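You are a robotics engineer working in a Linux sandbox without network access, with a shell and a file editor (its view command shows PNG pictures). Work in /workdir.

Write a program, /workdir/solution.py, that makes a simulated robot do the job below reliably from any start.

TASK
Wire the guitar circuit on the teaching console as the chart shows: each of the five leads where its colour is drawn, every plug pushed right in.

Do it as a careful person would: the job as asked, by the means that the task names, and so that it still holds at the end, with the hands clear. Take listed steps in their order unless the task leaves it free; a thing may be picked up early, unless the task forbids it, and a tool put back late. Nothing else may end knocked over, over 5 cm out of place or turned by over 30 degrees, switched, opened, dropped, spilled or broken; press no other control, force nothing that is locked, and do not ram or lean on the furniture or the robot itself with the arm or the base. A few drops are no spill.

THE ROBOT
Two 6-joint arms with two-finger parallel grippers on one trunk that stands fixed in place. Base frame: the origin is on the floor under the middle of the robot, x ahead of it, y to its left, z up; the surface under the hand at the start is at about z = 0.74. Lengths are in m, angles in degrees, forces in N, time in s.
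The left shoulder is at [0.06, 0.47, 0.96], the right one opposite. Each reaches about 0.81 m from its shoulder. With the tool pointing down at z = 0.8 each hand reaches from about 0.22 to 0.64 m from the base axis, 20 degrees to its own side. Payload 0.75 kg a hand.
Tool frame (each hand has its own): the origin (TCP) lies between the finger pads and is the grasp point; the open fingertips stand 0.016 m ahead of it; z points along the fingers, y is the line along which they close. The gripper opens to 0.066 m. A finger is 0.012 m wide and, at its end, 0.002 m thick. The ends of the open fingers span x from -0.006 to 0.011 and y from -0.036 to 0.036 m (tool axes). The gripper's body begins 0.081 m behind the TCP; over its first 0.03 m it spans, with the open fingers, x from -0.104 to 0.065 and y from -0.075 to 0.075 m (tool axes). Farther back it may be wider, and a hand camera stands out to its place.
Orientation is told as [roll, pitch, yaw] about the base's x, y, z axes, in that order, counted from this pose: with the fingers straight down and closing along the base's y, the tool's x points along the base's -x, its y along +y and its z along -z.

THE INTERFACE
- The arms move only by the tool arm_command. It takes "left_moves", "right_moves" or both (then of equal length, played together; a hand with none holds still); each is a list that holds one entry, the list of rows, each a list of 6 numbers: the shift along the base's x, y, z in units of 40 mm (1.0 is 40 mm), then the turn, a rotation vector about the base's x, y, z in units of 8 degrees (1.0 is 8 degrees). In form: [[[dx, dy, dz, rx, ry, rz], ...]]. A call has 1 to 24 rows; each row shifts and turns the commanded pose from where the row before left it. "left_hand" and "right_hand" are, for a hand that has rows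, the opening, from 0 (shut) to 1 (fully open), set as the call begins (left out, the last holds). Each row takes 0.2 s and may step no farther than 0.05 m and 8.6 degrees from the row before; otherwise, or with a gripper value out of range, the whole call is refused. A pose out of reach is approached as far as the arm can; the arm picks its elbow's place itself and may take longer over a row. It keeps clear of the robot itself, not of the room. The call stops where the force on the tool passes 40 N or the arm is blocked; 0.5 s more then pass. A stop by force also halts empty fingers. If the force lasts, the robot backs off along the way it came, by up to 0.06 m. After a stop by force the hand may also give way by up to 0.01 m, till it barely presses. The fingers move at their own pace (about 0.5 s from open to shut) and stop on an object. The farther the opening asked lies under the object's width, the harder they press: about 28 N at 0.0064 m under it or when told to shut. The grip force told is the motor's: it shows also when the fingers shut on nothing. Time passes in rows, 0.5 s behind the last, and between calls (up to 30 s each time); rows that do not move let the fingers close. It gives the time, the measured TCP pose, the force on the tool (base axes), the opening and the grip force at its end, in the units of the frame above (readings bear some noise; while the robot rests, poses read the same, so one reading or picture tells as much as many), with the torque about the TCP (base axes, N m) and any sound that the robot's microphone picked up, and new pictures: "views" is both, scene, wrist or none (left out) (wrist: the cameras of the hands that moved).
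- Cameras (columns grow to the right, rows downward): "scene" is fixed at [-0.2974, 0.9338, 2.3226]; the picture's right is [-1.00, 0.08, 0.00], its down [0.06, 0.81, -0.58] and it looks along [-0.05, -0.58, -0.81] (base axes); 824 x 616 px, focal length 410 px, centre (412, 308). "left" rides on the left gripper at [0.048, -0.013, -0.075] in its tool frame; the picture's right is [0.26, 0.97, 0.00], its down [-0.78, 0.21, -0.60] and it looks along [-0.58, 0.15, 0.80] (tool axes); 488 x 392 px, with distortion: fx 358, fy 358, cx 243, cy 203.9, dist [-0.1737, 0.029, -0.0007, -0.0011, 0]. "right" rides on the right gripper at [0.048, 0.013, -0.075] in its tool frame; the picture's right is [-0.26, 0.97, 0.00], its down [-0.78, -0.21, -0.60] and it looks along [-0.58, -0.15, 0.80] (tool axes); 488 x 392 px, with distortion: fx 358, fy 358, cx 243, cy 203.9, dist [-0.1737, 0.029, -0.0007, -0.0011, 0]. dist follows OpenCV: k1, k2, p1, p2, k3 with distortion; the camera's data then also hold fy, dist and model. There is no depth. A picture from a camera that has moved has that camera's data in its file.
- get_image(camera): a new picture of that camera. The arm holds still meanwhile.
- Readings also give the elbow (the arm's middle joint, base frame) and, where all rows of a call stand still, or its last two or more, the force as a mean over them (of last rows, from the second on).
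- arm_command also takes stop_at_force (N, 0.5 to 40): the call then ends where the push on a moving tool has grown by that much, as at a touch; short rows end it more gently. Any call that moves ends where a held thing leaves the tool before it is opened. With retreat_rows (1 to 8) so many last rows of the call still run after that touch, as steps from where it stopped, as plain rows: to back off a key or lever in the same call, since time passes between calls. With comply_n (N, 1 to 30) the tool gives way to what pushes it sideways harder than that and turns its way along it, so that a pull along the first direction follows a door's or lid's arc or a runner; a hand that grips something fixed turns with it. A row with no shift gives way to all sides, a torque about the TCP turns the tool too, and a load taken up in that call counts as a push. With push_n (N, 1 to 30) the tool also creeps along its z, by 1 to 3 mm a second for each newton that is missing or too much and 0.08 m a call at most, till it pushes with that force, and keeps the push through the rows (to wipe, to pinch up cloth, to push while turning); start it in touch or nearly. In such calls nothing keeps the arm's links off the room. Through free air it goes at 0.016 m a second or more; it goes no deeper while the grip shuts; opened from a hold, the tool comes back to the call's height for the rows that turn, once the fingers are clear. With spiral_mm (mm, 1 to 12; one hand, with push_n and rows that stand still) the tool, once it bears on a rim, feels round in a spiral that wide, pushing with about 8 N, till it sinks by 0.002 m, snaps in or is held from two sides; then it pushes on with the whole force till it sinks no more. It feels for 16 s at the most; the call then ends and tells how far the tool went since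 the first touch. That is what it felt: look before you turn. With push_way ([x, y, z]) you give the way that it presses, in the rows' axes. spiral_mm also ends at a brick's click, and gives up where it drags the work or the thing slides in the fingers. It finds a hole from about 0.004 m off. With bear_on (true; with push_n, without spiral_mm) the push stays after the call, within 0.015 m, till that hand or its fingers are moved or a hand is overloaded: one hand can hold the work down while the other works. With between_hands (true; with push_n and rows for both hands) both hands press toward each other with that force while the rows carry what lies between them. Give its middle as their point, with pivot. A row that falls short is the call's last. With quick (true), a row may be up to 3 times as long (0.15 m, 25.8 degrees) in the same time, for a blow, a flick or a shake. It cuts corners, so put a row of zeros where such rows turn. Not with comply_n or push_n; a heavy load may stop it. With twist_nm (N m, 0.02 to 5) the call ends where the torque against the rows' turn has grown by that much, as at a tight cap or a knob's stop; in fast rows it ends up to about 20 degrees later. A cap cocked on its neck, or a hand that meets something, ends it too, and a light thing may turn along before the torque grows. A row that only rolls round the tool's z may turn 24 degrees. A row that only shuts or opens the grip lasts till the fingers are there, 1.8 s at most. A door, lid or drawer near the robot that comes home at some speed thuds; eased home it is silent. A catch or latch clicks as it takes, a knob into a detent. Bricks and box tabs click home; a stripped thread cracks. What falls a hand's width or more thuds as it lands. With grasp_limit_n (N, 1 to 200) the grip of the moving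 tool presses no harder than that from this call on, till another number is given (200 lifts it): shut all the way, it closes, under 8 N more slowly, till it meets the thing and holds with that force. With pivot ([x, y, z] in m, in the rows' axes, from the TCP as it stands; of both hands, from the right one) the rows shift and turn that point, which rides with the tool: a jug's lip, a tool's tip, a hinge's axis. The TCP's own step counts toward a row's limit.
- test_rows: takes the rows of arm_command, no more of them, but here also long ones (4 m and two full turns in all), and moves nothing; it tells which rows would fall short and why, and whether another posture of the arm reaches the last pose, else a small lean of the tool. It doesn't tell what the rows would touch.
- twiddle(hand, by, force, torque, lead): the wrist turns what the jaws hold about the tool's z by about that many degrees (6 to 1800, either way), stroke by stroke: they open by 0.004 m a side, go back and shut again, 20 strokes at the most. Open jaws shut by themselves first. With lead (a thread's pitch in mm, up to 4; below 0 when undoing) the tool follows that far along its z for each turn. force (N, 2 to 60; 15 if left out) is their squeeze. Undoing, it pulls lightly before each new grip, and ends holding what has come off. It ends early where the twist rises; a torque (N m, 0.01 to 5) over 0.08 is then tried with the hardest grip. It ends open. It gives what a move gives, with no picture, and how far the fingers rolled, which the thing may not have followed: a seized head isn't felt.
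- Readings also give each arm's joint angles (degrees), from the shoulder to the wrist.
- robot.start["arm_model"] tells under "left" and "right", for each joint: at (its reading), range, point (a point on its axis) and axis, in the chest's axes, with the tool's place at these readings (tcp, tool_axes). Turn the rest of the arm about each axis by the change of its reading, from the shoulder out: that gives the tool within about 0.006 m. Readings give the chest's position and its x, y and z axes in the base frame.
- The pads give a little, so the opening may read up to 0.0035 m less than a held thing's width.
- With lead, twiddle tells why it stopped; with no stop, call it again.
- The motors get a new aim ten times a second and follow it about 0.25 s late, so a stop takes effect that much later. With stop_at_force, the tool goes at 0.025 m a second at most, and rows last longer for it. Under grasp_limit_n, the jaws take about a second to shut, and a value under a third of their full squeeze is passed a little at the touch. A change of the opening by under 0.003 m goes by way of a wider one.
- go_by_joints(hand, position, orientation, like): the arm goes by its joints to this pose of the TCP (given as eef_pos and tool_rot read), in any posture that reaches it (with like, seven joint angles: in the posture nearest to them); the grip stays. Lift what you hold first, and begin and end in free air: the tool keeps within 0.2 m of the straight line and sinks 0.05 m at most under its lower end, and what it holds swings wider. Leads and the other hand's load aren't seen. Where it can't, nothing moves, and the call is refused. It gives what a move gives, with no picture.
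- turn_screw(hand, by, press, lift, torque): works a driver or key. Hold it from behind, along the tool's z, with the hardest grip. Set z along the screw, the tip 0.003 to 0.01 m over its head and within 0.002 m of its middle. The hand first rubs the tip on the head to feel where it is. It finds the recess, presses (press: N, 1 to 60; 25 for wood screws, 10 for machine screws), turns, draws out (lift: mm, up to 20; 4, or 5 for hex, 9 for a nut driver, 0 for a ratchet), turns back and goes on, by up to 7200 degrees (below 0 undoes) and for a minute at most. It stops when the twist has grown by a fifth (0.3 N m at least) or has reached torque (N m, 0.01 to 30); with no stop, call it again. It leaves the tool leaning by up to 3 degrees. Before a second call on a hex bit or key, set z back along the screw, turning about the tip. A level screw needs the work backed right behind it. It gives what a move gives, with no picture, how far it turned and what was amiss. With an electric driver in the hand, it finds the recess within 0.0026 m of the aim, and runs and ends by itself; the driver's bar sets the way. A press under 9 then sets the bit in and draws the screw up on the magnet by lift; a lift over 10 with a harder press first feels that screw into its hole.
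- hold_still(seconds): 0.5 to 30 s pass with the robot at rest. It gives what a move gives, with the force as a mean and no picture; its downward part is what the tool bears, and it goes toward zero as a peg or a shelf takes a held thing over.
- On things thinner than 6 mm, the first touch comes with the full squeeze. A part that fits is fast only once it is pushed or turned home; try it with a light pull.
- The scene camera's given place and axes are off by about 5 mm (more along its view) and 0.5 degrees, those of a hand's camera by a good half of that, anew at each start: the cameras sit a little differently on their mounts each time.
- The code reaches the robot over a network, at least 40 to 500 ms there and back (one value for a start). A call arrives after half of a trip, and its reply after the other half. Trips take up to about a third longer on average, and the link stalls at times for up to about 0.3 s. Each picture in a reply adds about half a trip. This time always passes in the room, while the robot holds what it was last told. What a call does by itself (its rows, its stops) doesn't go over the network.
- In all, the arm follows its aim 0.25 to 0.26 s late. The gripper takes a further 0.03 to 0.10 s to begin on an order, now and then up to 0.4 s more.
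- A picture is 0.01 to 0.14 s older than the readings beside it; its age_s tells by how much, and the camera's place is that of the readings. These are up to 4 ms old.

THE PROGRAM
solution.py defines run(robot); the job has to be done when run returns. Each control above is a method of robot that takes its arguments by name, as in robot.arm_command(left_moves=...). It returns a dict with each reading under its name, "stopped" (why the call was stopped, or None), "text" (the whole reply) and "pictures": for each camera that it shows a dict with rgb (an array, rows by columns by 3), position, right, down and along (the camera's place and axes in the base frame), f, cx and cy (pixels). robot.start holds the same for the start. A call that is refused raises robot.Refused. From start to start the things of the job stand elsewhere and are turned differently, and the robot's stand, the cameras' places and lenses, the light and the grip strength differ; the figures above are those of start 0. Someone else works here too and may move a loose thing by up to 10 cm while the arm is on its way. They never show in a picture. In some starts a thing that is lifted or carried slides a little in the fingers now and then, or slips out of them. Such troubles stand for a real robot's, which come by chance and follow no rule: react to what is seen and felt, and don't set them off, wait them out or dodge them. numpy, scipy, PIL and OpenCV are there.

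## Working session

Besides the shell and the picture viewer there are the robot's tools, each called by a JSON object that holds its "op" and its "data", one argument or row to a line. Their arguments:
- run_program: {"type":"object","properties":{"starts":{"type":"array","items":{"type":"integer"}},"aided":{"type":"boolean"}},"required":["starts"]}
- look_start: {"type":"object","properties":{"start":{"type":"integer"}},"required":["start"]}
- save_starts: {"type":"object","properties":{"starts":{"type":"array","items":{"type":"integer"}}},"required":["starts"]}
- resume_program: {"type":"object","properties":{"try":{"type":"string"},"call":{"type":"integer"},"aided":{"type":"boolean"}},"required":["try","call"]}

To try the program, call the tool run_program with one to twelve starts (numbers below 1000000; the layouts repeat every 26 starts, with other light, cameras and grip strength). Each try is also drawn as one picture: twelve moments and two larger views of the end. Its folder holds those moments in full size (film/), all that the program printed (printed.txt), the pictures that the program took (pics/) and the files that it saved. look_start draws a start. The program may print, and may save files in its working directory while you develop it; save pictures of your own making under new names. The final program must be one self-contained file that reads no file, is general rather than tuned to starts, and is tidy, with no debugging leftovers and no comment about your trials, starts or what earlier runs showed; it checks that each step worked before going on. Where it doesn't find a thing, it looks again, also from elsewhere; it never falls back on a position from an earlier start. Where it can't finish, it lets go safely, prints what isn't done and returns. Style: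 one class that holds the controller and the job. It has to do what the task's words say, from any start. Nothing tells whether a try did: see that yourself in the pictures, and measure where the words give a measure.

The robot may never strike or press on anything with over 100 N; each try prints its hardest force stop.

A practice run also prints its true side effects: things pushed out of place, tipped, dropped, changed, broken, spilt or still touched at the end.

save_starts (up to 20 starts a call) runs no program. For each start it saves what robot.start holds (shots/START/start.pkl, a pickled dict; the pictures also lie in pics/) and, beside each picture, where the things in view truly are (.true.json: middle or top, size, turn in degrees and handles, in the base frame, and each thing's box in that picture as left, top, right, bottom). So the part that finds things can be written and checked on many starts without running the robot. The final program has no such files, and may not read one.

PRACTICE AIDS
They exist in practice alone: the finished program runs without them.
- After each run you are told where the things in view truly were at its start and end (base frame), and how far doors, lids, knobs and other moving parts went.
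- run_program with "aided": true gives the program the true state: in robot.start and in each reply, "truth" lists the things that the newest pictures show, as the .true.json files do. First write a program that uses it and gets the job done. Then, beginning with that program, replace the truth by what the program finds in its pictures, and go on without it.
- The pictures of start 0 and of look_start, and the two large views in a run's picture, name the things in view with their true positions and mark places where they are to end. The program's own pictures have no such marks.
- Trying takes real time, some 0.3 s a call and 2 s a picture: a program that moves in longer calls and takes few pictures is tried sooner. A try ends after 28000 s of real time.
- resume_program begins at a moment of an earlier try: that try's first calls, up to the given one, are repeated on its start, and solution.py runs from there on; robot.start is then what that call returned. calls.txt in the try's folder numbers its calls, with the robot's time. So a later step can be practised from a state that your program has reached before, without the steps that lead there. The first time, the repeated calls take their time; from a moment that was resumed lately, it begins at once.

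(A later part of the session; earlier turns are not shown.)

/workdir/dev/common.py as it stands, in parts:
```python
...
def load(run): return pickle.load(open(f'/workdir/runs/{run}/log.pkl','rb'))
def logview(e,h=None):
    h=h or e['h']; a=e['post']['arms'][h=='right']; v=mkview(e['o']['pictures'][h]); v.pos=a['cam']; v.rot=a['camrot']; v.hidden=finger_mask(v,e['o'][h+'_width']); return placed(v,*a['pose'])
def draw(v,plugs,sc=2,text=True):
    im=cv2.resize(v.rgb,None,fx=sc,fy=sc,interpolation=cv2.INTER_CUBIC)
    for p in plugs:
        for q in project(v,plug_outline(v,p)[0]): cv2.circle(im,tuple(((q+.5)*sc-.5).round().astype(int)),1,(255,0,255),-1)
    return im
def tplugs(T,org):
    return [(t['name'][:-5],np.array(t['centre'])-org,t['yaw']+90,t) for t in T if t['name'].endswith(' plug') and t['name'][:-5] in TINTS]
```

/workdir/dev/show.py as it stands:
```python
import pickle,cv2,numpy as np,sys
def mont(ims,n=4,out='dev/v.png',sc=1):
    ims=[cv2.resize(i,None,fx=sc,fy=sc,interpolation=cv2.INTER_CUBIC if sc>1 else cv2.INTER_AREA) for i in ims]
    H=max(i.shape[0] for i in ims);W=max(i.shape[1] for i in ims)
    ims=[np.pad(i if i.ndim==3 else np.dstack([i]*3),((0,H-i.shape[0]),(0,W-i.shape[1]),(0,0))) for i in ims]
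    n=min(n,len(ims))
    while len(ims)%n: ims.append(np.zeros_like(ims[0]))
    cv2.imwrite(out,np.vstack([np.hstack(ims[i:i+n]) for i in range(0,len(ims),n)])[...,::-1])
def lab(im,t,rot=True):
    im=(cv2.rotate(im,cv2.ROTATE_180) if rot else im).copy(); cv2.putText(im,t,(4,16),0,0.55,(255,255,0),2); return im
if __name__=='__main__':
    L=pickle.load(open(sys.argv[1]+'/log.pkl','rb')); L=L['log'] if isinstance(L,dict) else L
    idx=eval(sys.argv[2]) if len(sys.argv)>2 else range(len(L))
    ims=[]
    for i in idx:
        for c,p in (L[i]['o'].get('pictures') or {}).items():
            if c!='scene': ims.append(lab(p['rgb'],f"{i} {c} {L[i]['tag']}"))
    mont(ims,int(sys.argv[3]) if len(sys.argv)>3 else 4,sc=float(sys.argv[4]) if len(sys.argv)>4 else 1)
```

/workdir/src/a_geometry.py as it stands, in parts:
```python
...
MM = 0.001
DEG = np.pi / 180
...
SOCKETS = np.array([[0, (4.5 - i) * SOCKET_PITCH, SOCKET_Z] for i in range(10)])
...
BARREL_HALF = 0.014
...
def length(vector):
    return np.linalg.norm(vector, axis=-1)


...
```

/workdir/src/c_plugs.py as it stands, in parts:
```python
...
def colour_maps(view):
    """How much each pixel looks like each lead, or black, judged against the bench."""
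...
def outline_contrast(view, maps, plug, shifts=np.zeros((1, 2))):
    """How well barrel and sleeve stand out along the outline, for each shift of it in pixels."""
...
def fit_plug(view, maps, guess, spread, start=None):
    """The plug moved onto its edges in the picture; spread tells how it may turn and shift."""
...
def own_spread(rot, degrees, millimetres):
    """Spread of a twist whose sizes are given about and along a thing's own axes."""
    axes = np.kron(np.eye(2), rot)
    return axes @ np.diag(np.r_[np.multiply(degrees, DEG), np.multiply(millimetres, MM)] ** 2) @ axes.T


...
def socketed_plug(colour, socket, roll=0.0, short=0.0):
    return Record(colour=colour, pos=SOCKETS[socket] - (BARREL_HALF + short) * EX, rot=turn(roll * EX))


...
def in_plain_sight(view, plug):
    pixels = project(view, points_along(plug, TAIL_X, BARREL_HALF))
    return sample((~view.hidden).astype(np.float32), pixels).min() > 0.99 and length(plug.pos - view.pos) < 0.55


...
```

```bash
cd /workdir; cat src/m_controller.py; cat dev/logw.py dev/s5.py dev/common.py dev/lg.py dev/sh.py dev/t6.py dev/mk.sh dev/ed.py
```

```text
# ---------------------------------------------------------------- the controller and the job

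class Failed(Exception):
    """A step did not work; the text says which."""


def picture_view(picture):
    axes = np.c_[picture["right"], picture["down"], picture["along"]]
    return Record(rgb=picture["rgb"], rot=Rotation.from_matrix(axes).as_matrix(),
                  pos=np.array(picture["position"]), dist=np.array(picture["dist"], float),
                  focal=np.array([picture["f"], picture["fy"]]),
                  centre=np.array([picture["cx"], picture["cy"]]))


def arm_model(start, name):
    model, chest = start["arm_model"][name], np.array(start["chest position"])
    axes = Rotation.from_matrix(np.transpose(start["chest axes"])).as_matrix()
    return Record(axes=unit(np.array(model["axis"])[JOINTS]) @ axes.T,
                  points=np.array(model["point"])[JOINTS] @ axes.T + chest,
                  q0=np.array(model["at"])[JOINTS] * DEG, limits=np.array(model["range"])[JOINTS] * DEG,
                  pos=axes @ model["tcp"] + chest,
                  rot=axes @ Rotation.from_matrix(np.transpose(model["tool_axes"])).as_matrix())


class Wiring:
    """Moves the arms, keeps track of where they truly are, and wires the console."""

    def __init__(self, robot):
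        self.robot = robot
        self.arms = [Record(name=name, side=side, model=arm_model(robot.start, name),
                            offsets=slice(4 + 6 * i, 10 + 6 * i), slack=np.zeros(6), mounts=[],
                            located=False, parked=False, informed=False, plug=None)
                     for i, (name, side) in enumerate(SIDE.items())]
        # The console's place and heading in the base frame, then each arm's joint offsets.
        self.belief = np.r_[0.5, 0, BENCH_Z, np.zeros(13)]
        self.spread = np.diag(np.r_[0.3, 0.3, 0.003, 4 * DEG, JOINT_DOUBT, JOINT_DOUBT] ** 2)
        # The colour that belongs in each socket, the plugs on the bench and those in sockets.
        self.chart, self.loose, self.seated = {}, [], {}
        self.doubtful, self.inspected, self.misses, self.bench = set(), set(), Counter(), None
        self.read(robot.start)
        for arm in self.arms:
            arm.aim = arm.q
            arm.camera = relative(picture_view(robot.start["pictures"][arm.name]),
                                  *forward(arm.model, arm.q)[:2])
            self.calibrate(arm)

    # ------------------------------------------------------------ where the hands are

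    def read(self, reply):
        self.reply = reply
        for arm in self.arms:
            rot = Rotation.from_euler("xyz", reply[f"{arm.name}_tool_rot"], degrees=True).as_matrix()
            angles = np.array(reply[f"{arm.name}_joint angles"])[JOINTS] * DEG
            arm.q = inverse(arm.model, np.array(reply[f"{arm.name}_eef_pos"]), rot @ TOOL_DOWN, angles)[0]
            arm.force = np.array(reply[f"{arm.name}_force"])
            arm.width = reply[f"{arm.name}_width"]

    def pose(self, arm):
        """The tool's true position and axes in the console's frame."""
        pos, rot, _ = forward(arm.model, arm.q + self.belief[arm.offsets])
        back = turn(-self.belief[3] * EZ)
        return back @ (pos - self.belief[:3]), back @ rot

    def joints_for(self, arm, pos, rot, near):
        """Joint readings at which the tool truly has a pose, and whether the arm gets there."""
        ahead, offsets = turn(self.belief[3] * EZ), self.belief[arm.offsets]
        q, reached = inverse(arm.model, self.belief[:3] + ahead @ pos, ahead @ rot, near + offsets)
        return q - offsets, reached

    def sensitivity(self, arm):
        """How the tool turns and shifts in the console's frame as the belief changes."""
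        back, jacobian = turn(-self.belief[3] * EZ), forward(arm.model, arm.q + self.belief[arm.offsets])[2]
        slopes = np.zeros((6, len(self.belief)))
        slopes[3:, :3] = -back
        slopes[:, 3] = -np.r_[EZ, np.cross(EZ, self.pose(arm)[0])]
        slopes[:, arm.offsets] = np.vstack([back @ jacobian[3:], back @ jacobian[:3]])
        return slopes

    def calibrate(self, arm):
        """Fit the camera's place on its mount to the open fingers in the newest picture."""
        view = changed(arm.camera, rgb=self.reply["pictures"][arm.name]["rgb"])
        pos, share = fit_mount(view, arm.width)
        if share > 0.5:
            arm.mounts.append(pos)
            arm.camera.pos = np.median(arm.mounts, axis=0)

    def view(self, arm):
        """The hand's newest picture in the console's frame, with what fingers and plugs hide."""
        view = changed(arm.camera, rgb=self.reply["pictures"][arm.name]["rgb"])
        view.fingers = finger_mask(view, arm.width)
        view = placed(view, *self.pose(arm))
        plugs = list(self.seated.values()) + ([self.held(arm)] if arm.plug else [])
        view.hidden = view.fingers | plug_mask(view, plugs, 3)
        return view

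    def held(self, arm):
        """The plug in the hand, in the console's frame."""
        return placed(arm.plug, *self.pose(arm))

    def locate(self, arm):
        """Find the console anywhere in the newest picture, and so the hand's place before it."""
        view, known = self.view(arm), any(each.located for each in self.arms)
        found = find_console(placed(view, self.belief[:3], turn(self.belief[3] * EZ)), view.hidden,
                             view.pos if known else None)
        if found is None:
            return False
        if not known:
            self.belief[:2] += (view.pos - found.pos)[:2]
            view = self.view(arm)
        rot = found.rot @ view.rot.T
        lever = self.pose(arm)[0] - view.pos
        twist = np.r_[turn_between(view.rot, found.rot), found.pos + rot @ lever - view.pos - lever]
        slopes = self.sensitivity(arm)
        noise = np.diag([1.5 * DEG] * 3 + [0.006] * 3) ** 2
        gain = self.spread @ slopes.T @ np.linalg.inv(slopes @ self.spread @ slopes.T + noise)
        self.belief += gain @ twist
        self.spread -= gain @ slopes @ self.spread
        arm.located = True
        return True

    def align(self, arm):
        """Correct the belief by the socket face in the newest picture; tells whether it was seen."""
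        view, slopes = self.view(arm), self.sensitivity(arm)
        before = slopes @ self.spread @ slopes.T + PICTURE_NOISE
        fit = align_face(view, view.hidden, self.pose(arm)[0], before)
        if fit:
            gain = self.spread @ slopes.T @ np.linalg.inv(before)
            self.belief += gain @ fit.twist
            self.spread -= gain @ (before - fit.spread) @ gain.T
        return fit is not None

    # ------------------------------------------------------------ moving

    def command(self, arm, aims, **options):
        """Lead the commanded pose through these joint angles, then let the arm come to rest."""
        rows, (pos, rot, _) = [], forward(arm.model, arm.aim)
        for aim in aims:
            next_pos, next_rot, _ = forward(arm.model, aim)
            row = np.r_[(next_pos - pos) / 0.04, turn_between(rot, next_rot) / (8 * DEG)]
            parts = int(max(length(row[:3]), length(row[3:]))) + 1
            rows += [(row / parts).tolist()] * parts
            pos, rot = next_pos, next_rot
        rows.append([0.0] * 6)
        before, lead = arm.q, arm.aim - arm.q
        for first in range(0, len(rows), MOST_ROWS):
            last = options if first + MOST_ROWS >= len(rows) else {**options, "views": "none"}
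            self.read(self.robot.arm_command(**{f"{arm.name}_moves": [rows[first:first + MOST_ROWS]]}, **last))
            if self.reply["stopped"] or "out of reach" in self.reply["text"]:
                arm.aim, arm.slack = arm.q, np.zeros(6)
                raise Failed(f"the {arm.name} arm was stopped")
        arm.aim = aims[-1]
        arm.slack = np.clip(arm.slack + (arm.aim - arm.q - lead) / JOINT_PLAY, -1, 1)
        self.spread[arm.offsets, arm.offsets] += np.diag(JOINT_DRIFT ** 2 * (length(arm.q - before) + 0.02))

    def move(self, arm, pos, rot, opening=None, look=False, pace=0.03):
        """Go straight to a pose, taking up each joint's play; with look, take a picture there."""
        start, start_rot = self.pose(arm)
        swing = turn_between(start_rot, rot)
        steps = int(max(length(pos - start) / pace, length(swing) / (6 * DEG))) + 1
        q, slack, aims, before = arm.q, arm.slack, [], arm.q
        for share in np.arange(1, steps + 1) / steps:
            goal, reached = self.joints_for(arm, start + share * (pos - start), turn(share * swing) @ start_rot, q)
            if not reached:
                raise Failed(f"the {arm.name} arm cannot reach its goal")
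            way = np.clip((goal - q) * steps / (0.06 * DEG), -1, 1)
            q, slack = goal, slack + np.abs(way) * (np.sign(way) - slack)
            aims.append(q + arm.aim - arm.q + (slack - arm.slack) * JOINT_PLAY)
        options = {} if opening is None else {f"{arm.name}_hand": opening / FULL_OPENING}
        self.command(arm, aims, views="wrist" if look else "none", **options)
        arm.slack = np.where(way * (arm.q - before) > 0.15 * DEG, np.sign(way), arm.slack)

    def nudge(self, arm, shift, swing=np.zeros(3), look=False):
        """Shift and turn the commanded pose a little, in the console's axes."""
        ahead = turn(self.belief[3] * EZ)
        pos, rot, _ = forward(arm.model, arm.aim)
        aim, reached = inverse(arm.model, pos + ahead @ shift, turn(ahead @ swing) @ rot, arm.aim)
        if not reached:
            raise Failed(f"the {arm.name} arm cannot reach its goal")
        self.command(arm, [aim], views="wrist" if look else "none")


import pickle, time, copy
np.set_printoptions(suppress=True, precision=2, linewidth=200)
LOG = []
class Spy:
    def __init__(s, robot): s.r = robot; s.start = robot.start; s.Refused = robot.Refused; s.job = None
    def __getattr__(s, name):
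        f = getattr(s.r, name)
        def g(**k):
            import sys
            fr = sys._getframe(1); tags = []
            while fr and fr.f_code.co_name != 'run': tags.append(f"{fr.f_code.co_name}:{fr.f_lineno}"); fr = fr.f_back
            j = s.job; pre = None
            if j is not None and LOG: LOG[-1]['post'] = snap(j)
            o = f(**k); LOG.append(dict(call=name, k=k, o=dict(o), tags=tags[::-1], h='left' if 'left_moves' in k or k.get('camera') == 'left' else 'right', tag=tags[min(2, len(tags) - 1)] if tags else '', notes=[])); return o
        return g
def snap(j):
    return dict(belief=j.belief.copy(), spread=j.spread.copy(), seated=dict(j.seated), loose=list(j.loose), arms=[dict(q=a.q.copy(), aim=a.aim.copy(), slack=a.slack.copy(), cam=a.camera.pos.copy(), camrot=a.camera.rot.copy(), pose=j.pose(a), plug=a.plug and dict(vars(a.plug))) for a in j.arms])
def note(*a):
    if LOG: LOG[-1]['notes'].append(a)
def save(spy):
    if spy.job is not None and LOG: LOG[-1]['post'] = snap(spy.job)
    pickle.dump(dict(start=dict(spy.start), log=LOG), open('log.pkl', 'wb'))
def begun(j,s):
    note("step",s.plug.colour,s.socket)
    print(len(LOG),f"{s.arm.name[0]}{s.plug.colour[0].upper()}{s.socket if s.roll is not None else '~'}",end=' ')
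def run(robot):
    spy = Spy(robot); t0=time.time()
    try:
        j = spy.job = Wiring(spy); j.wire(); print('|',len(j.seated),round(time.time()-t0))
    finally: save(spy)
import sys,pickle,json,time,glob
sys.path.insert(0,'/workdir/dev')
SRC=''.join(open(f).read() for f in sorted(glob.glob('/workdir/src/*.py'))); open('/tmp/all.py','w').write(SRC); exec(compile(SRC,'/tmp/all.py','exec'))
def note(*a): pass
from show import mont,lab
np.set_printoptions(suppress=True,precision=2,linewidth=200)
def toolR(rpy): return Rotation.from_euler('xyz',rpy,degrees=True).as_matrix()@TOOL_DOWN
def mkview(P): return Record(rgb=P['rgb'],rot=Rotation.from_matrix(np.c_[P['right'],P['down'],P['along']]).as_matrix(),pos=np.array(P['position']),focal=np.array([P['f'],P['fy']]),centre=np.array([P['cx'],P['cy']]),dist=np.array(P['dist'],float))
def toolview(o,h):
    v=mkview(o['pictures'][h]); Rt=toolR(o[h+'_tool_rot']); v.pos=Rt.T@(v.pos-o[h+'_eef_pos']); v.rot=Rt.T@v.rot; return v
def shot(s): return pickle.load(open(f'/workdir/shots/{s}/start.pkl','rb'))
def load(run): return pickle.load(open(f'/workdir/runs/{run}/log.pkl','rb'))
def logview(e,h=None):
    h=h or e['h']; a=e['post']['arms'][h=='right']; v=mkview(e['o']['pictures'][h]); v.pos=a['cam']; v.rot=a['camrot']; v.hidden=finger_mask(v,e['o'][h+'_width']); return placed(v,*a['pose'])
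def draw(v,plugs,sc=2,text=True):
    im=cv2.resize(v.rgb,None,fx=sc,fy=sc,interpolation=cv2.INTER_CUBIC)
    for p in plugs:
        for q in project(v,plug_outline(v,p)[0]): cv2.circle(im,tuple(((q+.5)*sc-.5).round().astype(int)),1,(255,0,255),-1)
    return im
def tplugs(T,org):
    return [(t['name'][:-5],np.array(t['centre'])-org,t['yaw']+90,t) for t in T if t['name'].endswith(' plug') and t['name'][:-5] in TINTS]
from common import *
import sys
def fmt(n):
    out=[]
    for a in n:
        if isinstance(a,dict):
            out.append(f"{a['colour']} {a['pos']*1e3} r{turn_between(tool_axes(0,30*DEG).T if n[0]=='held' else np.eye(3),a['rot'])/DEG} b{a.get('barrel',0):.2f} s{a.get('sleeve',0):.2f}")
        elif isinstance(a,np.ndarray): out.append(str((a*(1e3 if a is n[1] else 1/DEG)).round(1)))
        elif isinstance(a,float): out.append(f'{a:.1f}')
        else: out.append(str(a))
    return ' '.join(out)
def truth_near(e):
    a=e['post']['arms'][e['h']=='right']; p=np.array(e['o'][e['h']+'_eef_pos'])
    T=[t for t in e['o'].get('truth',[]) if t['name'].endswith(' plug') and length(t['centre']-p)<.04]
    if not T or not a['plug']: return ''
    t=min(T,key=lambda t:length(t['centre']-p)); return f"T{np.array(t['centre'])*1e3} {t['yaw']+90:.0f} {t['tilt']}"
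if __name__=='__main__':
    D=load(sys.argv[1]); L=D['log']; idx=eval(sys.argv[2]) if len(sys.argv)>2 else range(len(L))
    for i in idx:
        if i>=len(L): break
        e=L[i]; o=e['o']; h=e['h']
        print(i,h[0],'/'.join(t.split(':')[0] for t in e['tags'][:-2][-2:]),np.array(o[h+'_force']).round(0),round(o[h+'_width']*1e3,1),o.get('heard') or '',o['stopped'] or '',truth_near(e),'|',' ; '.join(fmt(n) for n in e['notes']))
from common import *
D=load(sys.argv[1]); L=D['log']; ims=[]
for i in eval(sys.argv[2]):
    e=L[i]
    if e['h'] not in (e['o'].get('pictures') or {}): continue
    v=logview(e); a=e['post']['arms'][e['h']=='right']; ps=list(e['post']['seated'].values())
    if a['plug']: ps.append(placed(Record(**a['plug']),*a['pose']))
    ps+=[Record(**n[1]) for n in e['notes'] if n[0] in('hover','near','seated')]+e['post'].get('loose',[])*(e['o'][e['h']+'_width']>.05)
    v.rgb=(255*(v.rgb/255.)**.75).astype(np.uint8)
    im=draw(v,[p for p in ps if (p.pos-v.pos)@v.rot[:,2]>.05])
    for s in SOCKETS:
        for q in project(v,s+.00725*np.c_[np.zeros(16),np.cos(np.arange(16)*np.pi/8),np.sin(np.arange(16)*np.pi/8)]):
            if abs(q).max()<2000: cv2.circle(im,tuple(((q+.5)*2-.5).round().astype(int)),1,(0,255,0),-1)
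    im=cv2.rotate(im,cv2.ROTATE_180)
    if len(sys.argv)>5: im=im[100:700,280:700]
    sc=float(sys.argv[4])/2; ims.append(lab(cv2.resize(im,None,fx=sc,fy=sc,interpolation=cv2.INTER_AREA),f"{i} {e['h'][0]} {e['tags'][:-2][-1].split(':')[0] if e['tags'][:-2] else ''}",False))
mont(ims,int(sys.argv[3]),'v.png')
from common import *
def lv(e):
    v=logview(e); v.fingers=v.hidden; v.hidden=v.hidden|plug_mask(v,list(e['post']['seated'].values()),3); return v
if __name__=='__main__':
  ims=[]
  for r,idx in eval(sys.argv[1]):
    L=load(r)['log']
    for i in idx:
        e=L[i]; v=lv(e); t0=time.time(); ps=loose_plugs(v,colour_maps(v)); org=e['post']['belief'][:3]
        T=tplugs(e['o']['truth'],org)
        print(r,i,f'{time.time()-t0:.1f}s',[f"{p.colour[0]}{p.barrel:.2f}/{p.sleeve:.2f}/{p.score:.1f}" for p in ps])
        im=cv2.rotate(draw(v,ps),cv2.ROTATE_180)[300:]; ims.append(lab(cv2.resize(im,None,fx=.66,fy=.66,interpolation=cv2.INTER_AREA),str(i),False))
  mont(ims,3,'v.png')
#!/bin/sh
cd /workdir; cat src/*.py dev/logw.py $1 > solution.py; python3 -c "import ast;ast.parse(open('solution.py').read())"
def sub(f,a,b):
    f='/workdir/'+f; s=open(f).read(); assert s.count(a)==1,(f,a,s.count(a)); open(f,'w').write(s.replace(a,b))
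def between(f,a,b,new):
    f='/workdir/'+f; s=open(f).read(); i=s.index(a); k=s.index(b,i) if b else len(s); open(f,'w').write(s[:i]+new+s[k:])
```

```bash
cd /workdir; for r in 0 1 5 15 21 23; do echo "== $r"; cat runs/023_start$r/printed.txt; done; ls runs/023_start0 runs/023_start0/film
```

```text
== 0
9 lY3 57 lY3   98: the left arm cannot reach its goal
107 rW9   115: the white plug slipped out
120 rW9 167 rG8 215 rW6 264 rB7 314 rG8   348: the right arm cannot reach its goal
376 lY3   412: the left arm was stopped
421 lB4   434: the blue plug sits badly between the fingers
443 lB4 491 lR0   501: the red plug slipped out
506 lR0 555 lR2 603 lY~   610: the left arm was stopped
615 lY1   622: the left arm was stopped
627 lY1   634: the left arm was stopped
639 lY~ 658 lY1   662: the yellow plug is no longer there
668 lY1   673: the yellow plug is no longer there
678 rG5   679: the green plug is no longer there
683 lY~   691: the fingers did not get a clean hold of the yellow plug
697 lY1 746 rG~ 762 rG5   771: the green plug slipped out
776 rG5 832 lY~   833: the yellow plug is no longer there
Not done: the red plug is not right in socket 1 from the left.
Not done: the yellow plug is not right in socket 2 from the left.
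| 8 1941
== 1
9 lY3 58 lY1 108 rW6 152 rB7 200 rG5 251 rG8 302 rB4 352 lR0   356: the red plug is no longer there
359 lR0   363: the red plug is no longer there
368 rW9   467: the white plug is not seen right in
483 rR~   490: the fingers did not get a clean hold of the red plug
493 rR0 541 rR2   542: the red plug is no longer there
543 rR2   553: the red plug sits badly between the fingers
561 lR~   569: the fingers did not get a clean hold of the red plug
574 rR2 | 10 1257
== 5
9 lY3 56 lY1 102 rG5 148 rG8 197 rW6 243 rB7 291 rB4 341 rR~ 357 lR0   358: the red plug is no longer there
362 rR~   369: the fingers did not get a clean hold of the red plug
374 lR0 422 rR2   428: the right arm was stopped
433 rR2   440: the right arm was stopped
445 rR~   450: the red plug is no longer there
455 rR~   457: the red plug is no longer there
460 rR~   462: the red plug is no longer there
465 rR~   467: the red plug is no longer there
470 rR~   472: the red plug is no longer there
475 rR~   480: the red plug is no longer there
485 rW9 533 rR~   538: the red plug is no longer there
541 rR~   545: the red plug is no longer there
548 rR2   549: the red plug is no longer there
550 rR~   551: the red plug is no longer there
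552 rR2   553: the red plug is no longer there
556 rR~   561: the red plug is no longer there
565 rR~   569: the red plug is no longer there
589 rR2   593: the red plug is no longer there
596 rR~   597: the red plug is no longer there
613 rR~   614: the red plug is no longer there
617 rR2   622: the red plug is no longer there
Not done: the red plug is not right in socket 3 from the left.
Not done: the blue plug is not right in socket 8 from the left.
| 9 1623
== 15
9 lY3 56 lY1 103 rG5 156 rG8 205 rB4 259 rW6 307 rW9 355 lR0 402 rR2   406: the red plug is no longer there
411 rB~   413: the blue plug is no longer there
428 rB7   557: the blue plug does not find its socket
566 rR2   571: the red plug is no longer there
578 rB~   589: the right arm was stopped
597 rR~   599: the red plug is no longer there
606 rR~   610: the red plug is no longer there
615 rR2   617: the red plug is no longer there
622 rR~   631: the fingers did not get a clean hold of the red plug
636 rR2   645: the fingers did not get a clean hold of the red plug
650 rR~   652: the red plug is no longer there
657 rR~   662: the red plug is no longer there
667 rR~   676: the fingers did not get a clean hold of the red plug
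681 rR~   686: the red plug is no longer there
693 rB7 Not done: the red plug is not right in socket 3 from the left.
Not done: the green plug is not right in socket 6 from the left.
Not done: the green plug is not right in socket 9 from the left.
| 8 1701
== 21
9 rG5 70 rG8 117 lY3 164 lY1 213 lR0 261 rW6 307 rW9 355 rB7 407 lR2   411: the red plug is no longer there
416 rR2   420: the red plug is no longer there
425 rR~   434: the fingers did not get a clean hold of the red plug
440 rR2 491 lB4   492: the blue plug is no longer there
495 lB4   497: the blue plug is no longer there
502 lB~   507: the blue plug is no longer there
512 lB4   521: the fingers did not get a clean hold of the blue plug
526 lB4   533: the left arm was stopped
559 lB~   563: the blue plug is no longer there
576 lB~   580: the blue plug is no longer there
585 lB4   590: the blue plug is no longer there
614 lB~   618: the blue plug is no longer there
622 lB~   626: the blue plug is no longer there
631 lB4   636: the blue plug is no longer there
641 lB~   643: the blue plug is no longer there
Not done: the red plug is not right in socket 3 from the left.
Not done: the yellow plug is not right in socket 4 from the left.
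Not done: the blue plug is not right in socket 5 from the left.
| 8 1486
== 23
9 lY3 55 lY1 103 rG5 150 rG8 198 lB4   202: the blue plug is no longer there
205 lB4 252 rW9 295 rW6 344 lR0 392 rB7 442 lR2 | 10 971
runs/023_start0:
calls.txt
film
film.png
log.pkl
pics
printed.txt
solution.py

runs/023_start0/film:
00_0s.png
01_54s.png
02_89s.png
03_161s.png
04_262s.png
05_371s.png
06_570s.png
07_743s.png
08_921s.png
09_1146s.png
10_1347s.png
11_1640s.png
```

```bash
cd /workdir/dev; cat > so.py <<'E'
from common import *
L=load(sys.argv[1])['log']
for i,e in enumerate(L):
    s=[n for n in e['notes'] if n[0]=='socket']
    if e['o'].get('heard') and any(w in str(e['o']['heard']) for w in('pop','thud')): print(i,e['o']['heard'])
    if s:
        seated=e['post']['seated']; prev=L[i-1]['post']['seated']
        lost=[k for k in prev if k not in seated]; new=[k for k in seated if k not in prev]
        odd=[(n[1],round(n[2],1)) for n in s if n[2] is not None and abs(n[2])>2]
        if lost or odd: print(i,e['h'],[t.split(':')[0] for t in e['tags']][2:4],'lost',lost,'new',new,odd)
E
for r in 0 1 5 15 21 23; do echo == $r; python3 so.py 023_start$r; done
```

```text
== 0
54 left ['survey', 'look_from'] lost [3] new [] []
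311 right ['survey', 'look_from'] lost [8] new [] []
600 left ['survey', 'look_from'] lost [0, 2] new [] []
636 left ['survey', 'look_from'] lost [] new [] [(4, -2.2)]
665 left ['survey', 'look_from'] lost [0] new [] []
679 right ['survey', 'look_from'] lost [8] new [] []
693 left ['survey', 'look_from'] lost [0] new [] []
760 left ['survey', 'look_from'] lost [1] new [0] []
775 left ['survey', 'look_from'] lost [0] new [] []
== 1
248 right ['survey', 'look_from'] lost [7] new [] []
466 right ['take', 'plug_in'] lost [] new [] [(9, 4.4)]
467 right ['inspect', 'travel'] lost [] new [] [(9, 4.4)]
== 5
338 right ['survey', 'look_from'] lost [7] new [] []
553 right ['survey', 'look_from'] lost [7] new [] []
602 right ['search', 'survey'] lost [7] new [] []
614 right ['survey', 'look_from'] lost [7] new [] []
== 15
202 right ['survey', 'look_from'] lost [8] new [] []
254 right ['survey', 'look_from'] lost [5] new [] []
408 right ['survey', 'look_from'] lost [5] new [] []
422 right ['search', 'survey'] lost [5] new [] []
563 right ['survey', 'look_from'] lost [8] new [] []
594 right ['survey', 'look_from'] lost [5] new [] []
633 right ['survey', 'look_from'] lost [5] new [] []
741 right ['survey', 'look_from'] lost [5] new [] []
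746 right ['search', 'survey'] lost [5] new [] []
752 right ['search', 'survey'] lost [8] new [5] []
== 21
161 left ['survey', 'look_from'] lost [3] new [] []
413 left ['survey', 'look_from'] lost [3] new [] []
424 left ['survey', 'look_from'] lost [1] new [] []
490 left ['survey', 'look_from'] lost [1, 2] new [] []
544 left ['search', 'survey'] lost [3] new [] []
552 left ['search', 'survey'] lost [0, 1, 2] new [] []
565 left ['survey', 'look_from'] lost [3] new [0, 1] []
582 left ['survey', 'look_from'] lost [2] new [] []
628 left ['survey', 'look_from'] lost [2] new [] []
638 left ['survey', 'look_from'] lost [3] new [] []
== 23
```

```bash
cd /workdir/dev; cat > sv.py <<'E'
from common import *
# python3 sv.py "[('RUN',[idx])]" ncols scale
ims=[]
for r,idx in eval(sys.argv[1]):
    L=load(r)['log']
    for i in idx:
        e=L[i]; v=logview(e); v.rgb=(255*(v.rgb/255.)**.8).astype(np.uint8)
        ps=list(L[i-1]['post']['seated'].values()) if len(sys.argv)>4 else []
        im=cv2.rotate(draw(v,[p for p in ps if (p.pos-v.pos)@v.rot[:,2]>.05]),cv2.ROTATE_180); sc=float(sys.argv[3])/2
        ims.append(lab(cv2.resize(im,None,fx=sc,fy=sc,interpolation=cv2.INTER_AREA),f"{r[4:]} {i} {e['h'][0]}",False))
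mont(ims,int(sys.argv[2]),'v.png')
E
python3 sv.py "[('023_start0',[54,311,600]),('023_start5',[338]),('023_start15',[254]),('023_start21',[490])]" 3 1.3
```

```text
(no output)
```

View /workdir/dev/v.png

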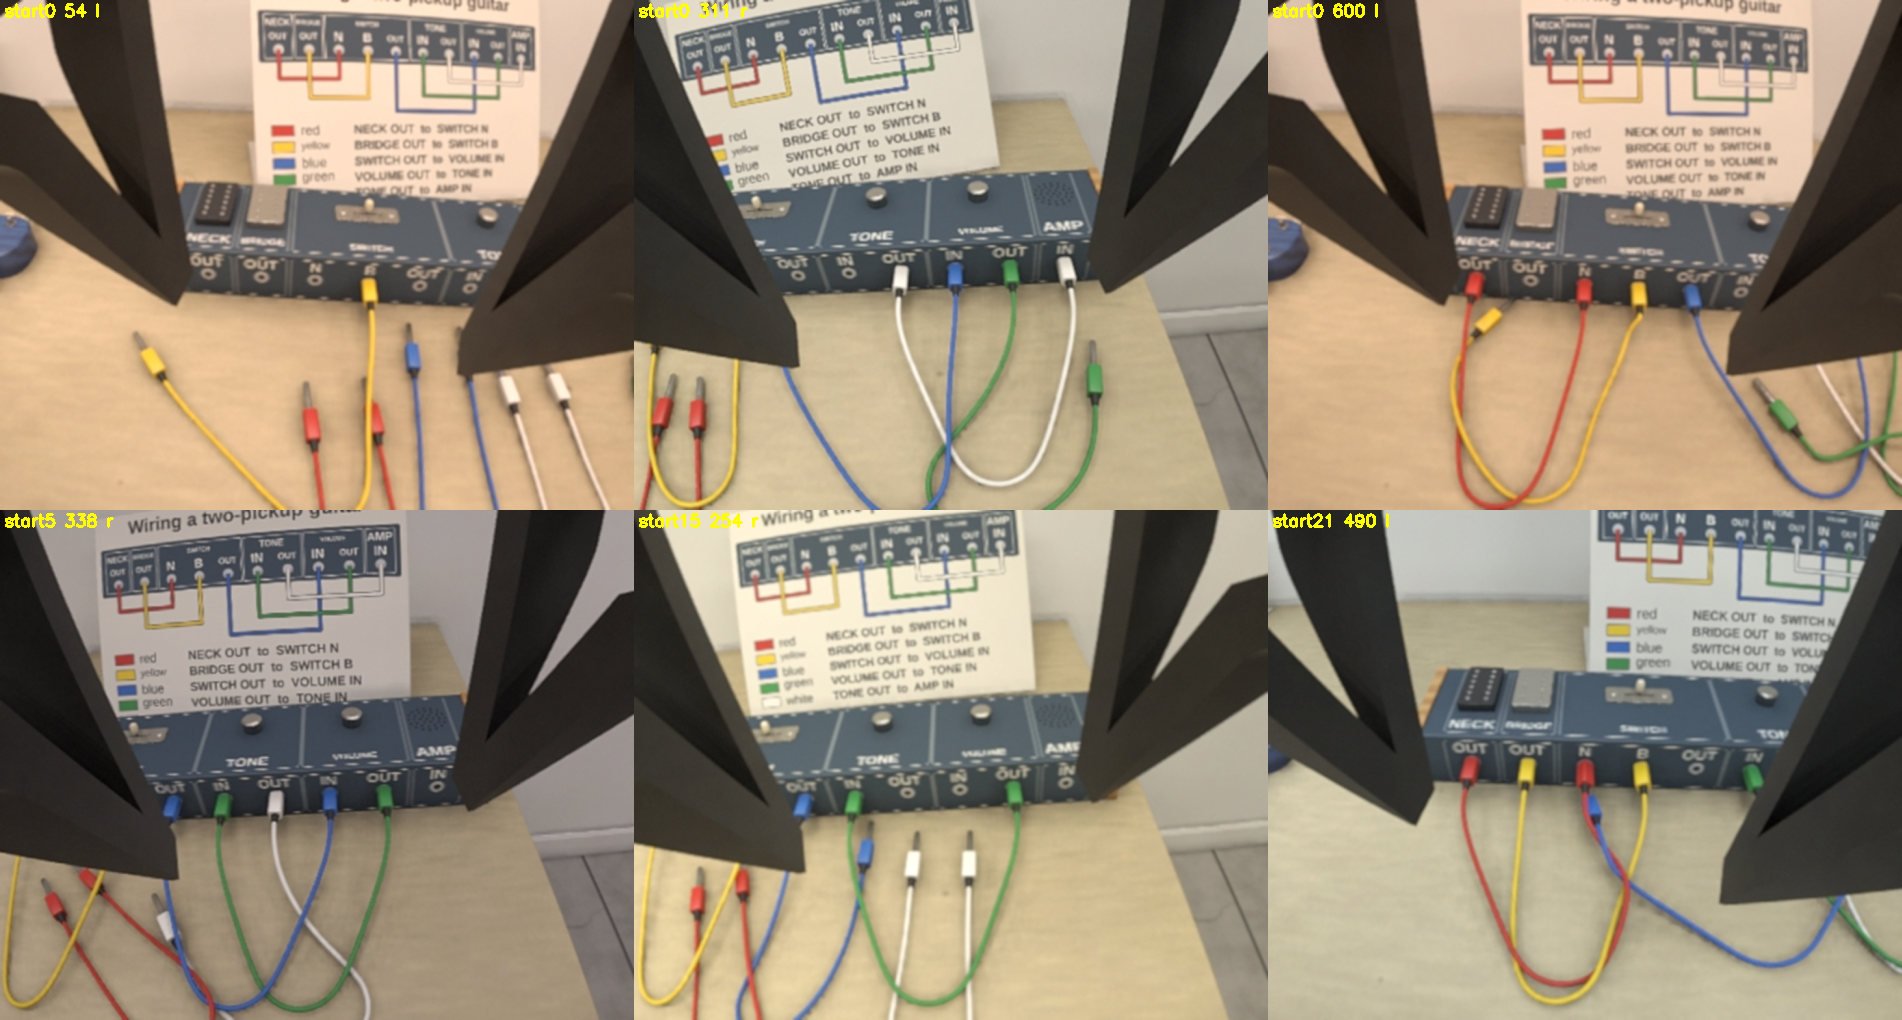

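```bash
cd /workdir/dev; cat > so2.py <<'E'
from common import *
CH={0:'red',2:'red',1:'yellow',3:'yellow',4:'blue',7:'blue',5:'green',8:'green',6:'white',9:'white'}
def seated_truth(e):
    org=e['post']['belief'][:3]; out={}
    for c,p,h,t in tplugs(e['o']['truth'],org):
        for s in range(10):
            if abs(p[1]-SOCKETS[s,1])<.012 and p[0]>-.03 and abs(p[2]-.033)<.008: out[s]=p[0]
    return out
if __name__=='__main__':
  rows=[]
  for r in sys.argv[1:]:
    L=load(r)['log']
    for i,e in enumerate(L):
        if not any(n[0]=='socket' for n in e['notes']) or 'survey' not in str(e['tags']): continue
        v=logview(e); maps=colour_maps(v); T=seated_truth(e)
        for s in range(10):
            if not in_plain_sight(v,socketed_plug(None,s)): continue
            trials=[socketed_plug(CH[s],s,roll*DEG,short*MM) for roll in (-30,0,30) for short in range(0,25,2)]
            sc=np.array([outline_contrast(v,maps,t) for t in trials])[...,0]; k=np.argmax(sc@[1,.7]); start=trials[k]
            p=fit_plug(v,maps,start,own_spread(start.rot,(10,1.5,1),(3,.7,.7)))
            rows.append((r,i,s,s in T,sc[k,0],sc[k,1],p.barrel,p.sleeve,-(p.pos[0]+BARREL_HALF)*1e3,length(p.pos-v.pos)))
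  pickle.dump(rows,open('so2.pkl','wb'))
  for want in (True,False):
    R=np.array([x[4:] for x in rows if x[3]==want]); print(want,len(R)); print(np.percentile(R,[0,1,5,50,95,99,100],axis=0))
  for x in rows:
    if x[3] and (x[6]<.4 or x[7]<.2) or not x[3] and x[6]>.3: print(x[:4],np.array(x[4:]))
E
python3 so2.py 023_start0 023_start21 023_start5 2>&1 | head -70
```

```text
True 644
[[ 0.6   0.12  0.65  0.1  -2.96  0.29]
 [ 0.62  0.15  0.67  0.12 -1.97  0.3 ]
 [ 0.71  0.2   0.72  0.16 -1.44  0.32]
 [ 0.87  0.47  0.9   0.46 -0.16  0.46]
 [ 0.93  0.66  0.95  0.66  1.24  0.48]
 [ 0.94  0.71  0.96  0.71  1.57  0.49]
 [ 0.95  0.76  0.97  0.75  1.92  0.51]]
False 234
[[ 0.   -0.27  0.   -0.24 -0.76  0.29]
 [ 0.   -0.19  0.   -0.19 -0.58  0.3 ]
 [ 0.   -0.14  0.   -0.12 -0.48  0.43]
 [ 0.    0.    0.    0.   15.21  0.45]
 [ 0.26  0.07  0.28  0.24 22.33  0.48]
 [ 0.27  0.38  0.3   0.35 28.68  0.49]
 [ 0.28  0.39  0.31  0.36 29.13  0.52]]
('023_start0', 54, 3, True) [ 0.84  0.16  0.87  0.14 -0.4   0.48]
('023_start0', 104, 3, True) [ 0.82  0.17  0.87  0.15 -1.48  0.48]
('023_start0', 119, 3, True) [ 0.85  0.18  0.88  0.13 -1.27  0.46]
('023_start0', 166, 3, True) [ 0.87  0.13  0.89  0.1  -1.1   0.46]
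('023_start0', 214, 3, True) [ 0.87  0.14  0.89  0.13 -0.73  0.46]
('023_start0', 263, 3, True) [ 0.87  0.18  0.89  0.14 -0.4   0.46]
('023_start0', 311, 8, True) [ 0.87  0.38  0.95  0.19 -1.78  0.46]
('023_start0', 313, 3, True) [ 0.86  0.15  0.88  0.13 -0.76  0.46]
('023_start0', 356, 3, True) [ 0.88  0.16  0.9   0.12 -1.05  0.46]
('023_start0', 418, 3, True) [ 0.81  0.16  0.86  0.13 -0.73  0.47]
('023_start0', 440, 3, True) [ 0.83  0.15  0.88  0.14 -0.89  0.47]
('023_start0', 488, 3, True) [0.82 0.18 0.86 0.18 0.06 0.47]
('023_start0', 503, 3, True) [ 0.84  0.16  0.88  0.13 -1.01  0.47]
('023_start0', 552, 3, True) [ 0.83  0.16  0.88  0.13 -1.3   0.47]
('023_start0', 600, 0, True) [ 0.77  0.29  0.85  0.19 -1.45  0.48]
('023_start0', 600, 2, True) [ 0.81  0.24  0.9   0.14 -2.1   0.47]
('023_start0', 600, 3, True) [ 0.85  0.15  0.89  0.12 -0.9   0.47]
('023_start0', 636, 0, True) [ 0.71  0.25  0.84  0.16 -1.45  0.48]
('023_start0', 636, 2, True) [ 0.76  0.23  0.87  0.13 -2.31  0.47]
('023_start0', 636, 3, True) [ 0.82  0.14  0.87  0.12 -1.36  0.47]
('023_start0', 653, 2, True) [ 0.82  0.22  0.9   0.16 -1.23  0.47]
('023_start0', 653, 3, True) [ 0.83  0.16  0.87  0.13 -0.81  0.47]
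('023_start0', 665, 0, True) [ 0.81  0.29  0.88  0.18 -1.49  0.48]
('023_start0', 665, 2, True) [ 0.85  0.2   0.89  0.15 -0.99  0.47]
('023_start0', 665, 3, True) [ 0.84  0.15  0.87  0.14 -0.53  0.48]
('023_start0', 679, 8, True) [ 0.85  0.4   0.94  0.18 -1.93  0.45]
('023_start0', 681, 2, True) [ 0.84  0.19  0.89  0.15 -0.79  0.46]
('023_start0', 681, 3, True) [ 0.85  0.19  0.87  0.15 -0.53  0.46]
('023_start0', 693, 0, True) [ 0.82  0.25  0.89  0.16 -1.38  0.48]
('023_start0', 693, 2, True) [ 0.82  0.17  0.86  0.13 -0.98  0.47]
('023_start0', 693, 3, True) [ 0.84  0.17  0.87  0.14 -0.87  0.48]
('023_start0', 760, 1, True) [ 0.8   0.21  0.84  0.12 -1.43  0.45]
('023_start0', 760, 2, True) [ 0.84  0.21  0.9   0.16 -1.11  0.45]
('023_start0', 760, 3, True) [ 0.83  0.17  0.89  0.13 -1.59  0.46]
('023_start0', 775, 0, True) [ 0.81  0.3   0.87  0.2  -1.34  0.46]
('023_start0', 775, 1, True) [ 0.78  0.21  0.83  0.12 -1.19  0.46]
('023_start0', 775, 2, True) [ 0.86  0.17  0.92  0.12 -1.31  0.45]
('023_start0', 775, 3, True) [ 0.83  0.15  0.89  0.12 -1.85  0.46]
('023_start21', 161, 3, True) [ 0.83  0.28  0.9   0.18 -1.23  0.47]
('023_start21', 210, 3, True) [ 0.86  0.28  0.92  0.19 -1.33  0.47]
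('023_start21', 258, 3, True) [ 0.87  0.22  0.92  0.16 -1.23  0.47]
('023_start21', 306, 3, True) [ 0.84  0.28  0.9   0.2  -0.7   0.45]
('023_start21', 354, 3, True) [ 0.86  0.28  0.91  0.2  -0.93  0.45]
('023_start21', 413, 3, True) [ 0.84  0.26  0.89  0.18 -1.05  0.47]
('023_start21', 424, 1, True) [ 0.86  0.28  0.91  0.19 -1.34  0.45]
('023_start21', 424, 3, True) [ 0.86  0.25  0.91  0.18 -0.93  0.45]
('023_start21', 438, 3, True) [ 0.87  0.27  0.92  0.18 -0.77  0.45]
('023_start21', 490, 1, True) [ 0.87  0.26  0.9   0.19 -0.96  0.45]
('023_start21', 490, 2, True) [ 0.68  0.19  0.75  0.17 -0.61  0.44]
('023_start21', 490, 3, True) [ 0.86  0.26  0.91  0.18 -0.68  0.45]
('023_start21', 544, 3, True) [ 0.84  0.25  0.89  0.18 -1.08  0.46]
('023_start21', 552, 0, True) [ 0.88  0.18  0.92  0.16 -0.48  0.48]
('023_start21', 552, 1, True) [ 0.88  0.18  0.9   0.14 -0.32  0.48]
('023_start21', 552, 2, True) [0.75 0.12 0.78 0.14 0.24 0.47]
```

```bash
cd /workdir/dev; python3 sv.py "[('023_start5',[53,99,145,194,240,288,338,340,354,356,371,419])]" 4 1
```

```text
Traceback (most recent call last):
  File "/workdir/dev/sv.py", line 7, in <module>
    e=L[i]; v=logview(e); v.rgb=(255*(v.rgb/255.)**.8).astype(np.uint8)
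              ~~~~~~~^^^
  File "/workdir/dev/common.py", line 14, in logview
    h=h or e['h']; a=e['post']['arms'][h=='right']; v=mkview(e['o']['pictures'][h]); v.pos=a['cam']; v.rot=a['camrot']; v.hidden=finger_mask(v,e['o'][h+'_width']); return placed(v,*a['pose'])
                                                             ~~~~~~~~~~~~~~~~~~^^^
KeyError: 'left'
```

```bash
cd /workdir/dev; cat > su.py <<'E'
from common import *
# python3 su.py RUN lo hi ncols scale : survey pictures
L=load(sys.argv[1])['log']; ims=[]
for i in range(int(sys.argv[2]),min(int(sys.argv[3]),len(L))):
    e=L[i]
    if 'look_from' in str(e['tags']) and 'park' not in str(e['tags']) and e['h'] in (e['o'].get('pictures') or {}):
        v=logview(e); v.rgb=(255*(v.rgb/255.)**.8).astype(np.uint8); sc=float(sys.argv[5])
        im=cv2.rotate(v.rgb,cv2.ROTATE_180)[130:]
        ims.append(lab(cv2.resize(im,None,fx=sc,fy=sc,interpolation=cv2.INTER_AREA),f"{i} {e['h'][0]}",False))
mont(ims,int(sys.argv[4]),'v.png')
E
python3 su.py 023_start5 0 425 4 1
```

```text
(no output)
```

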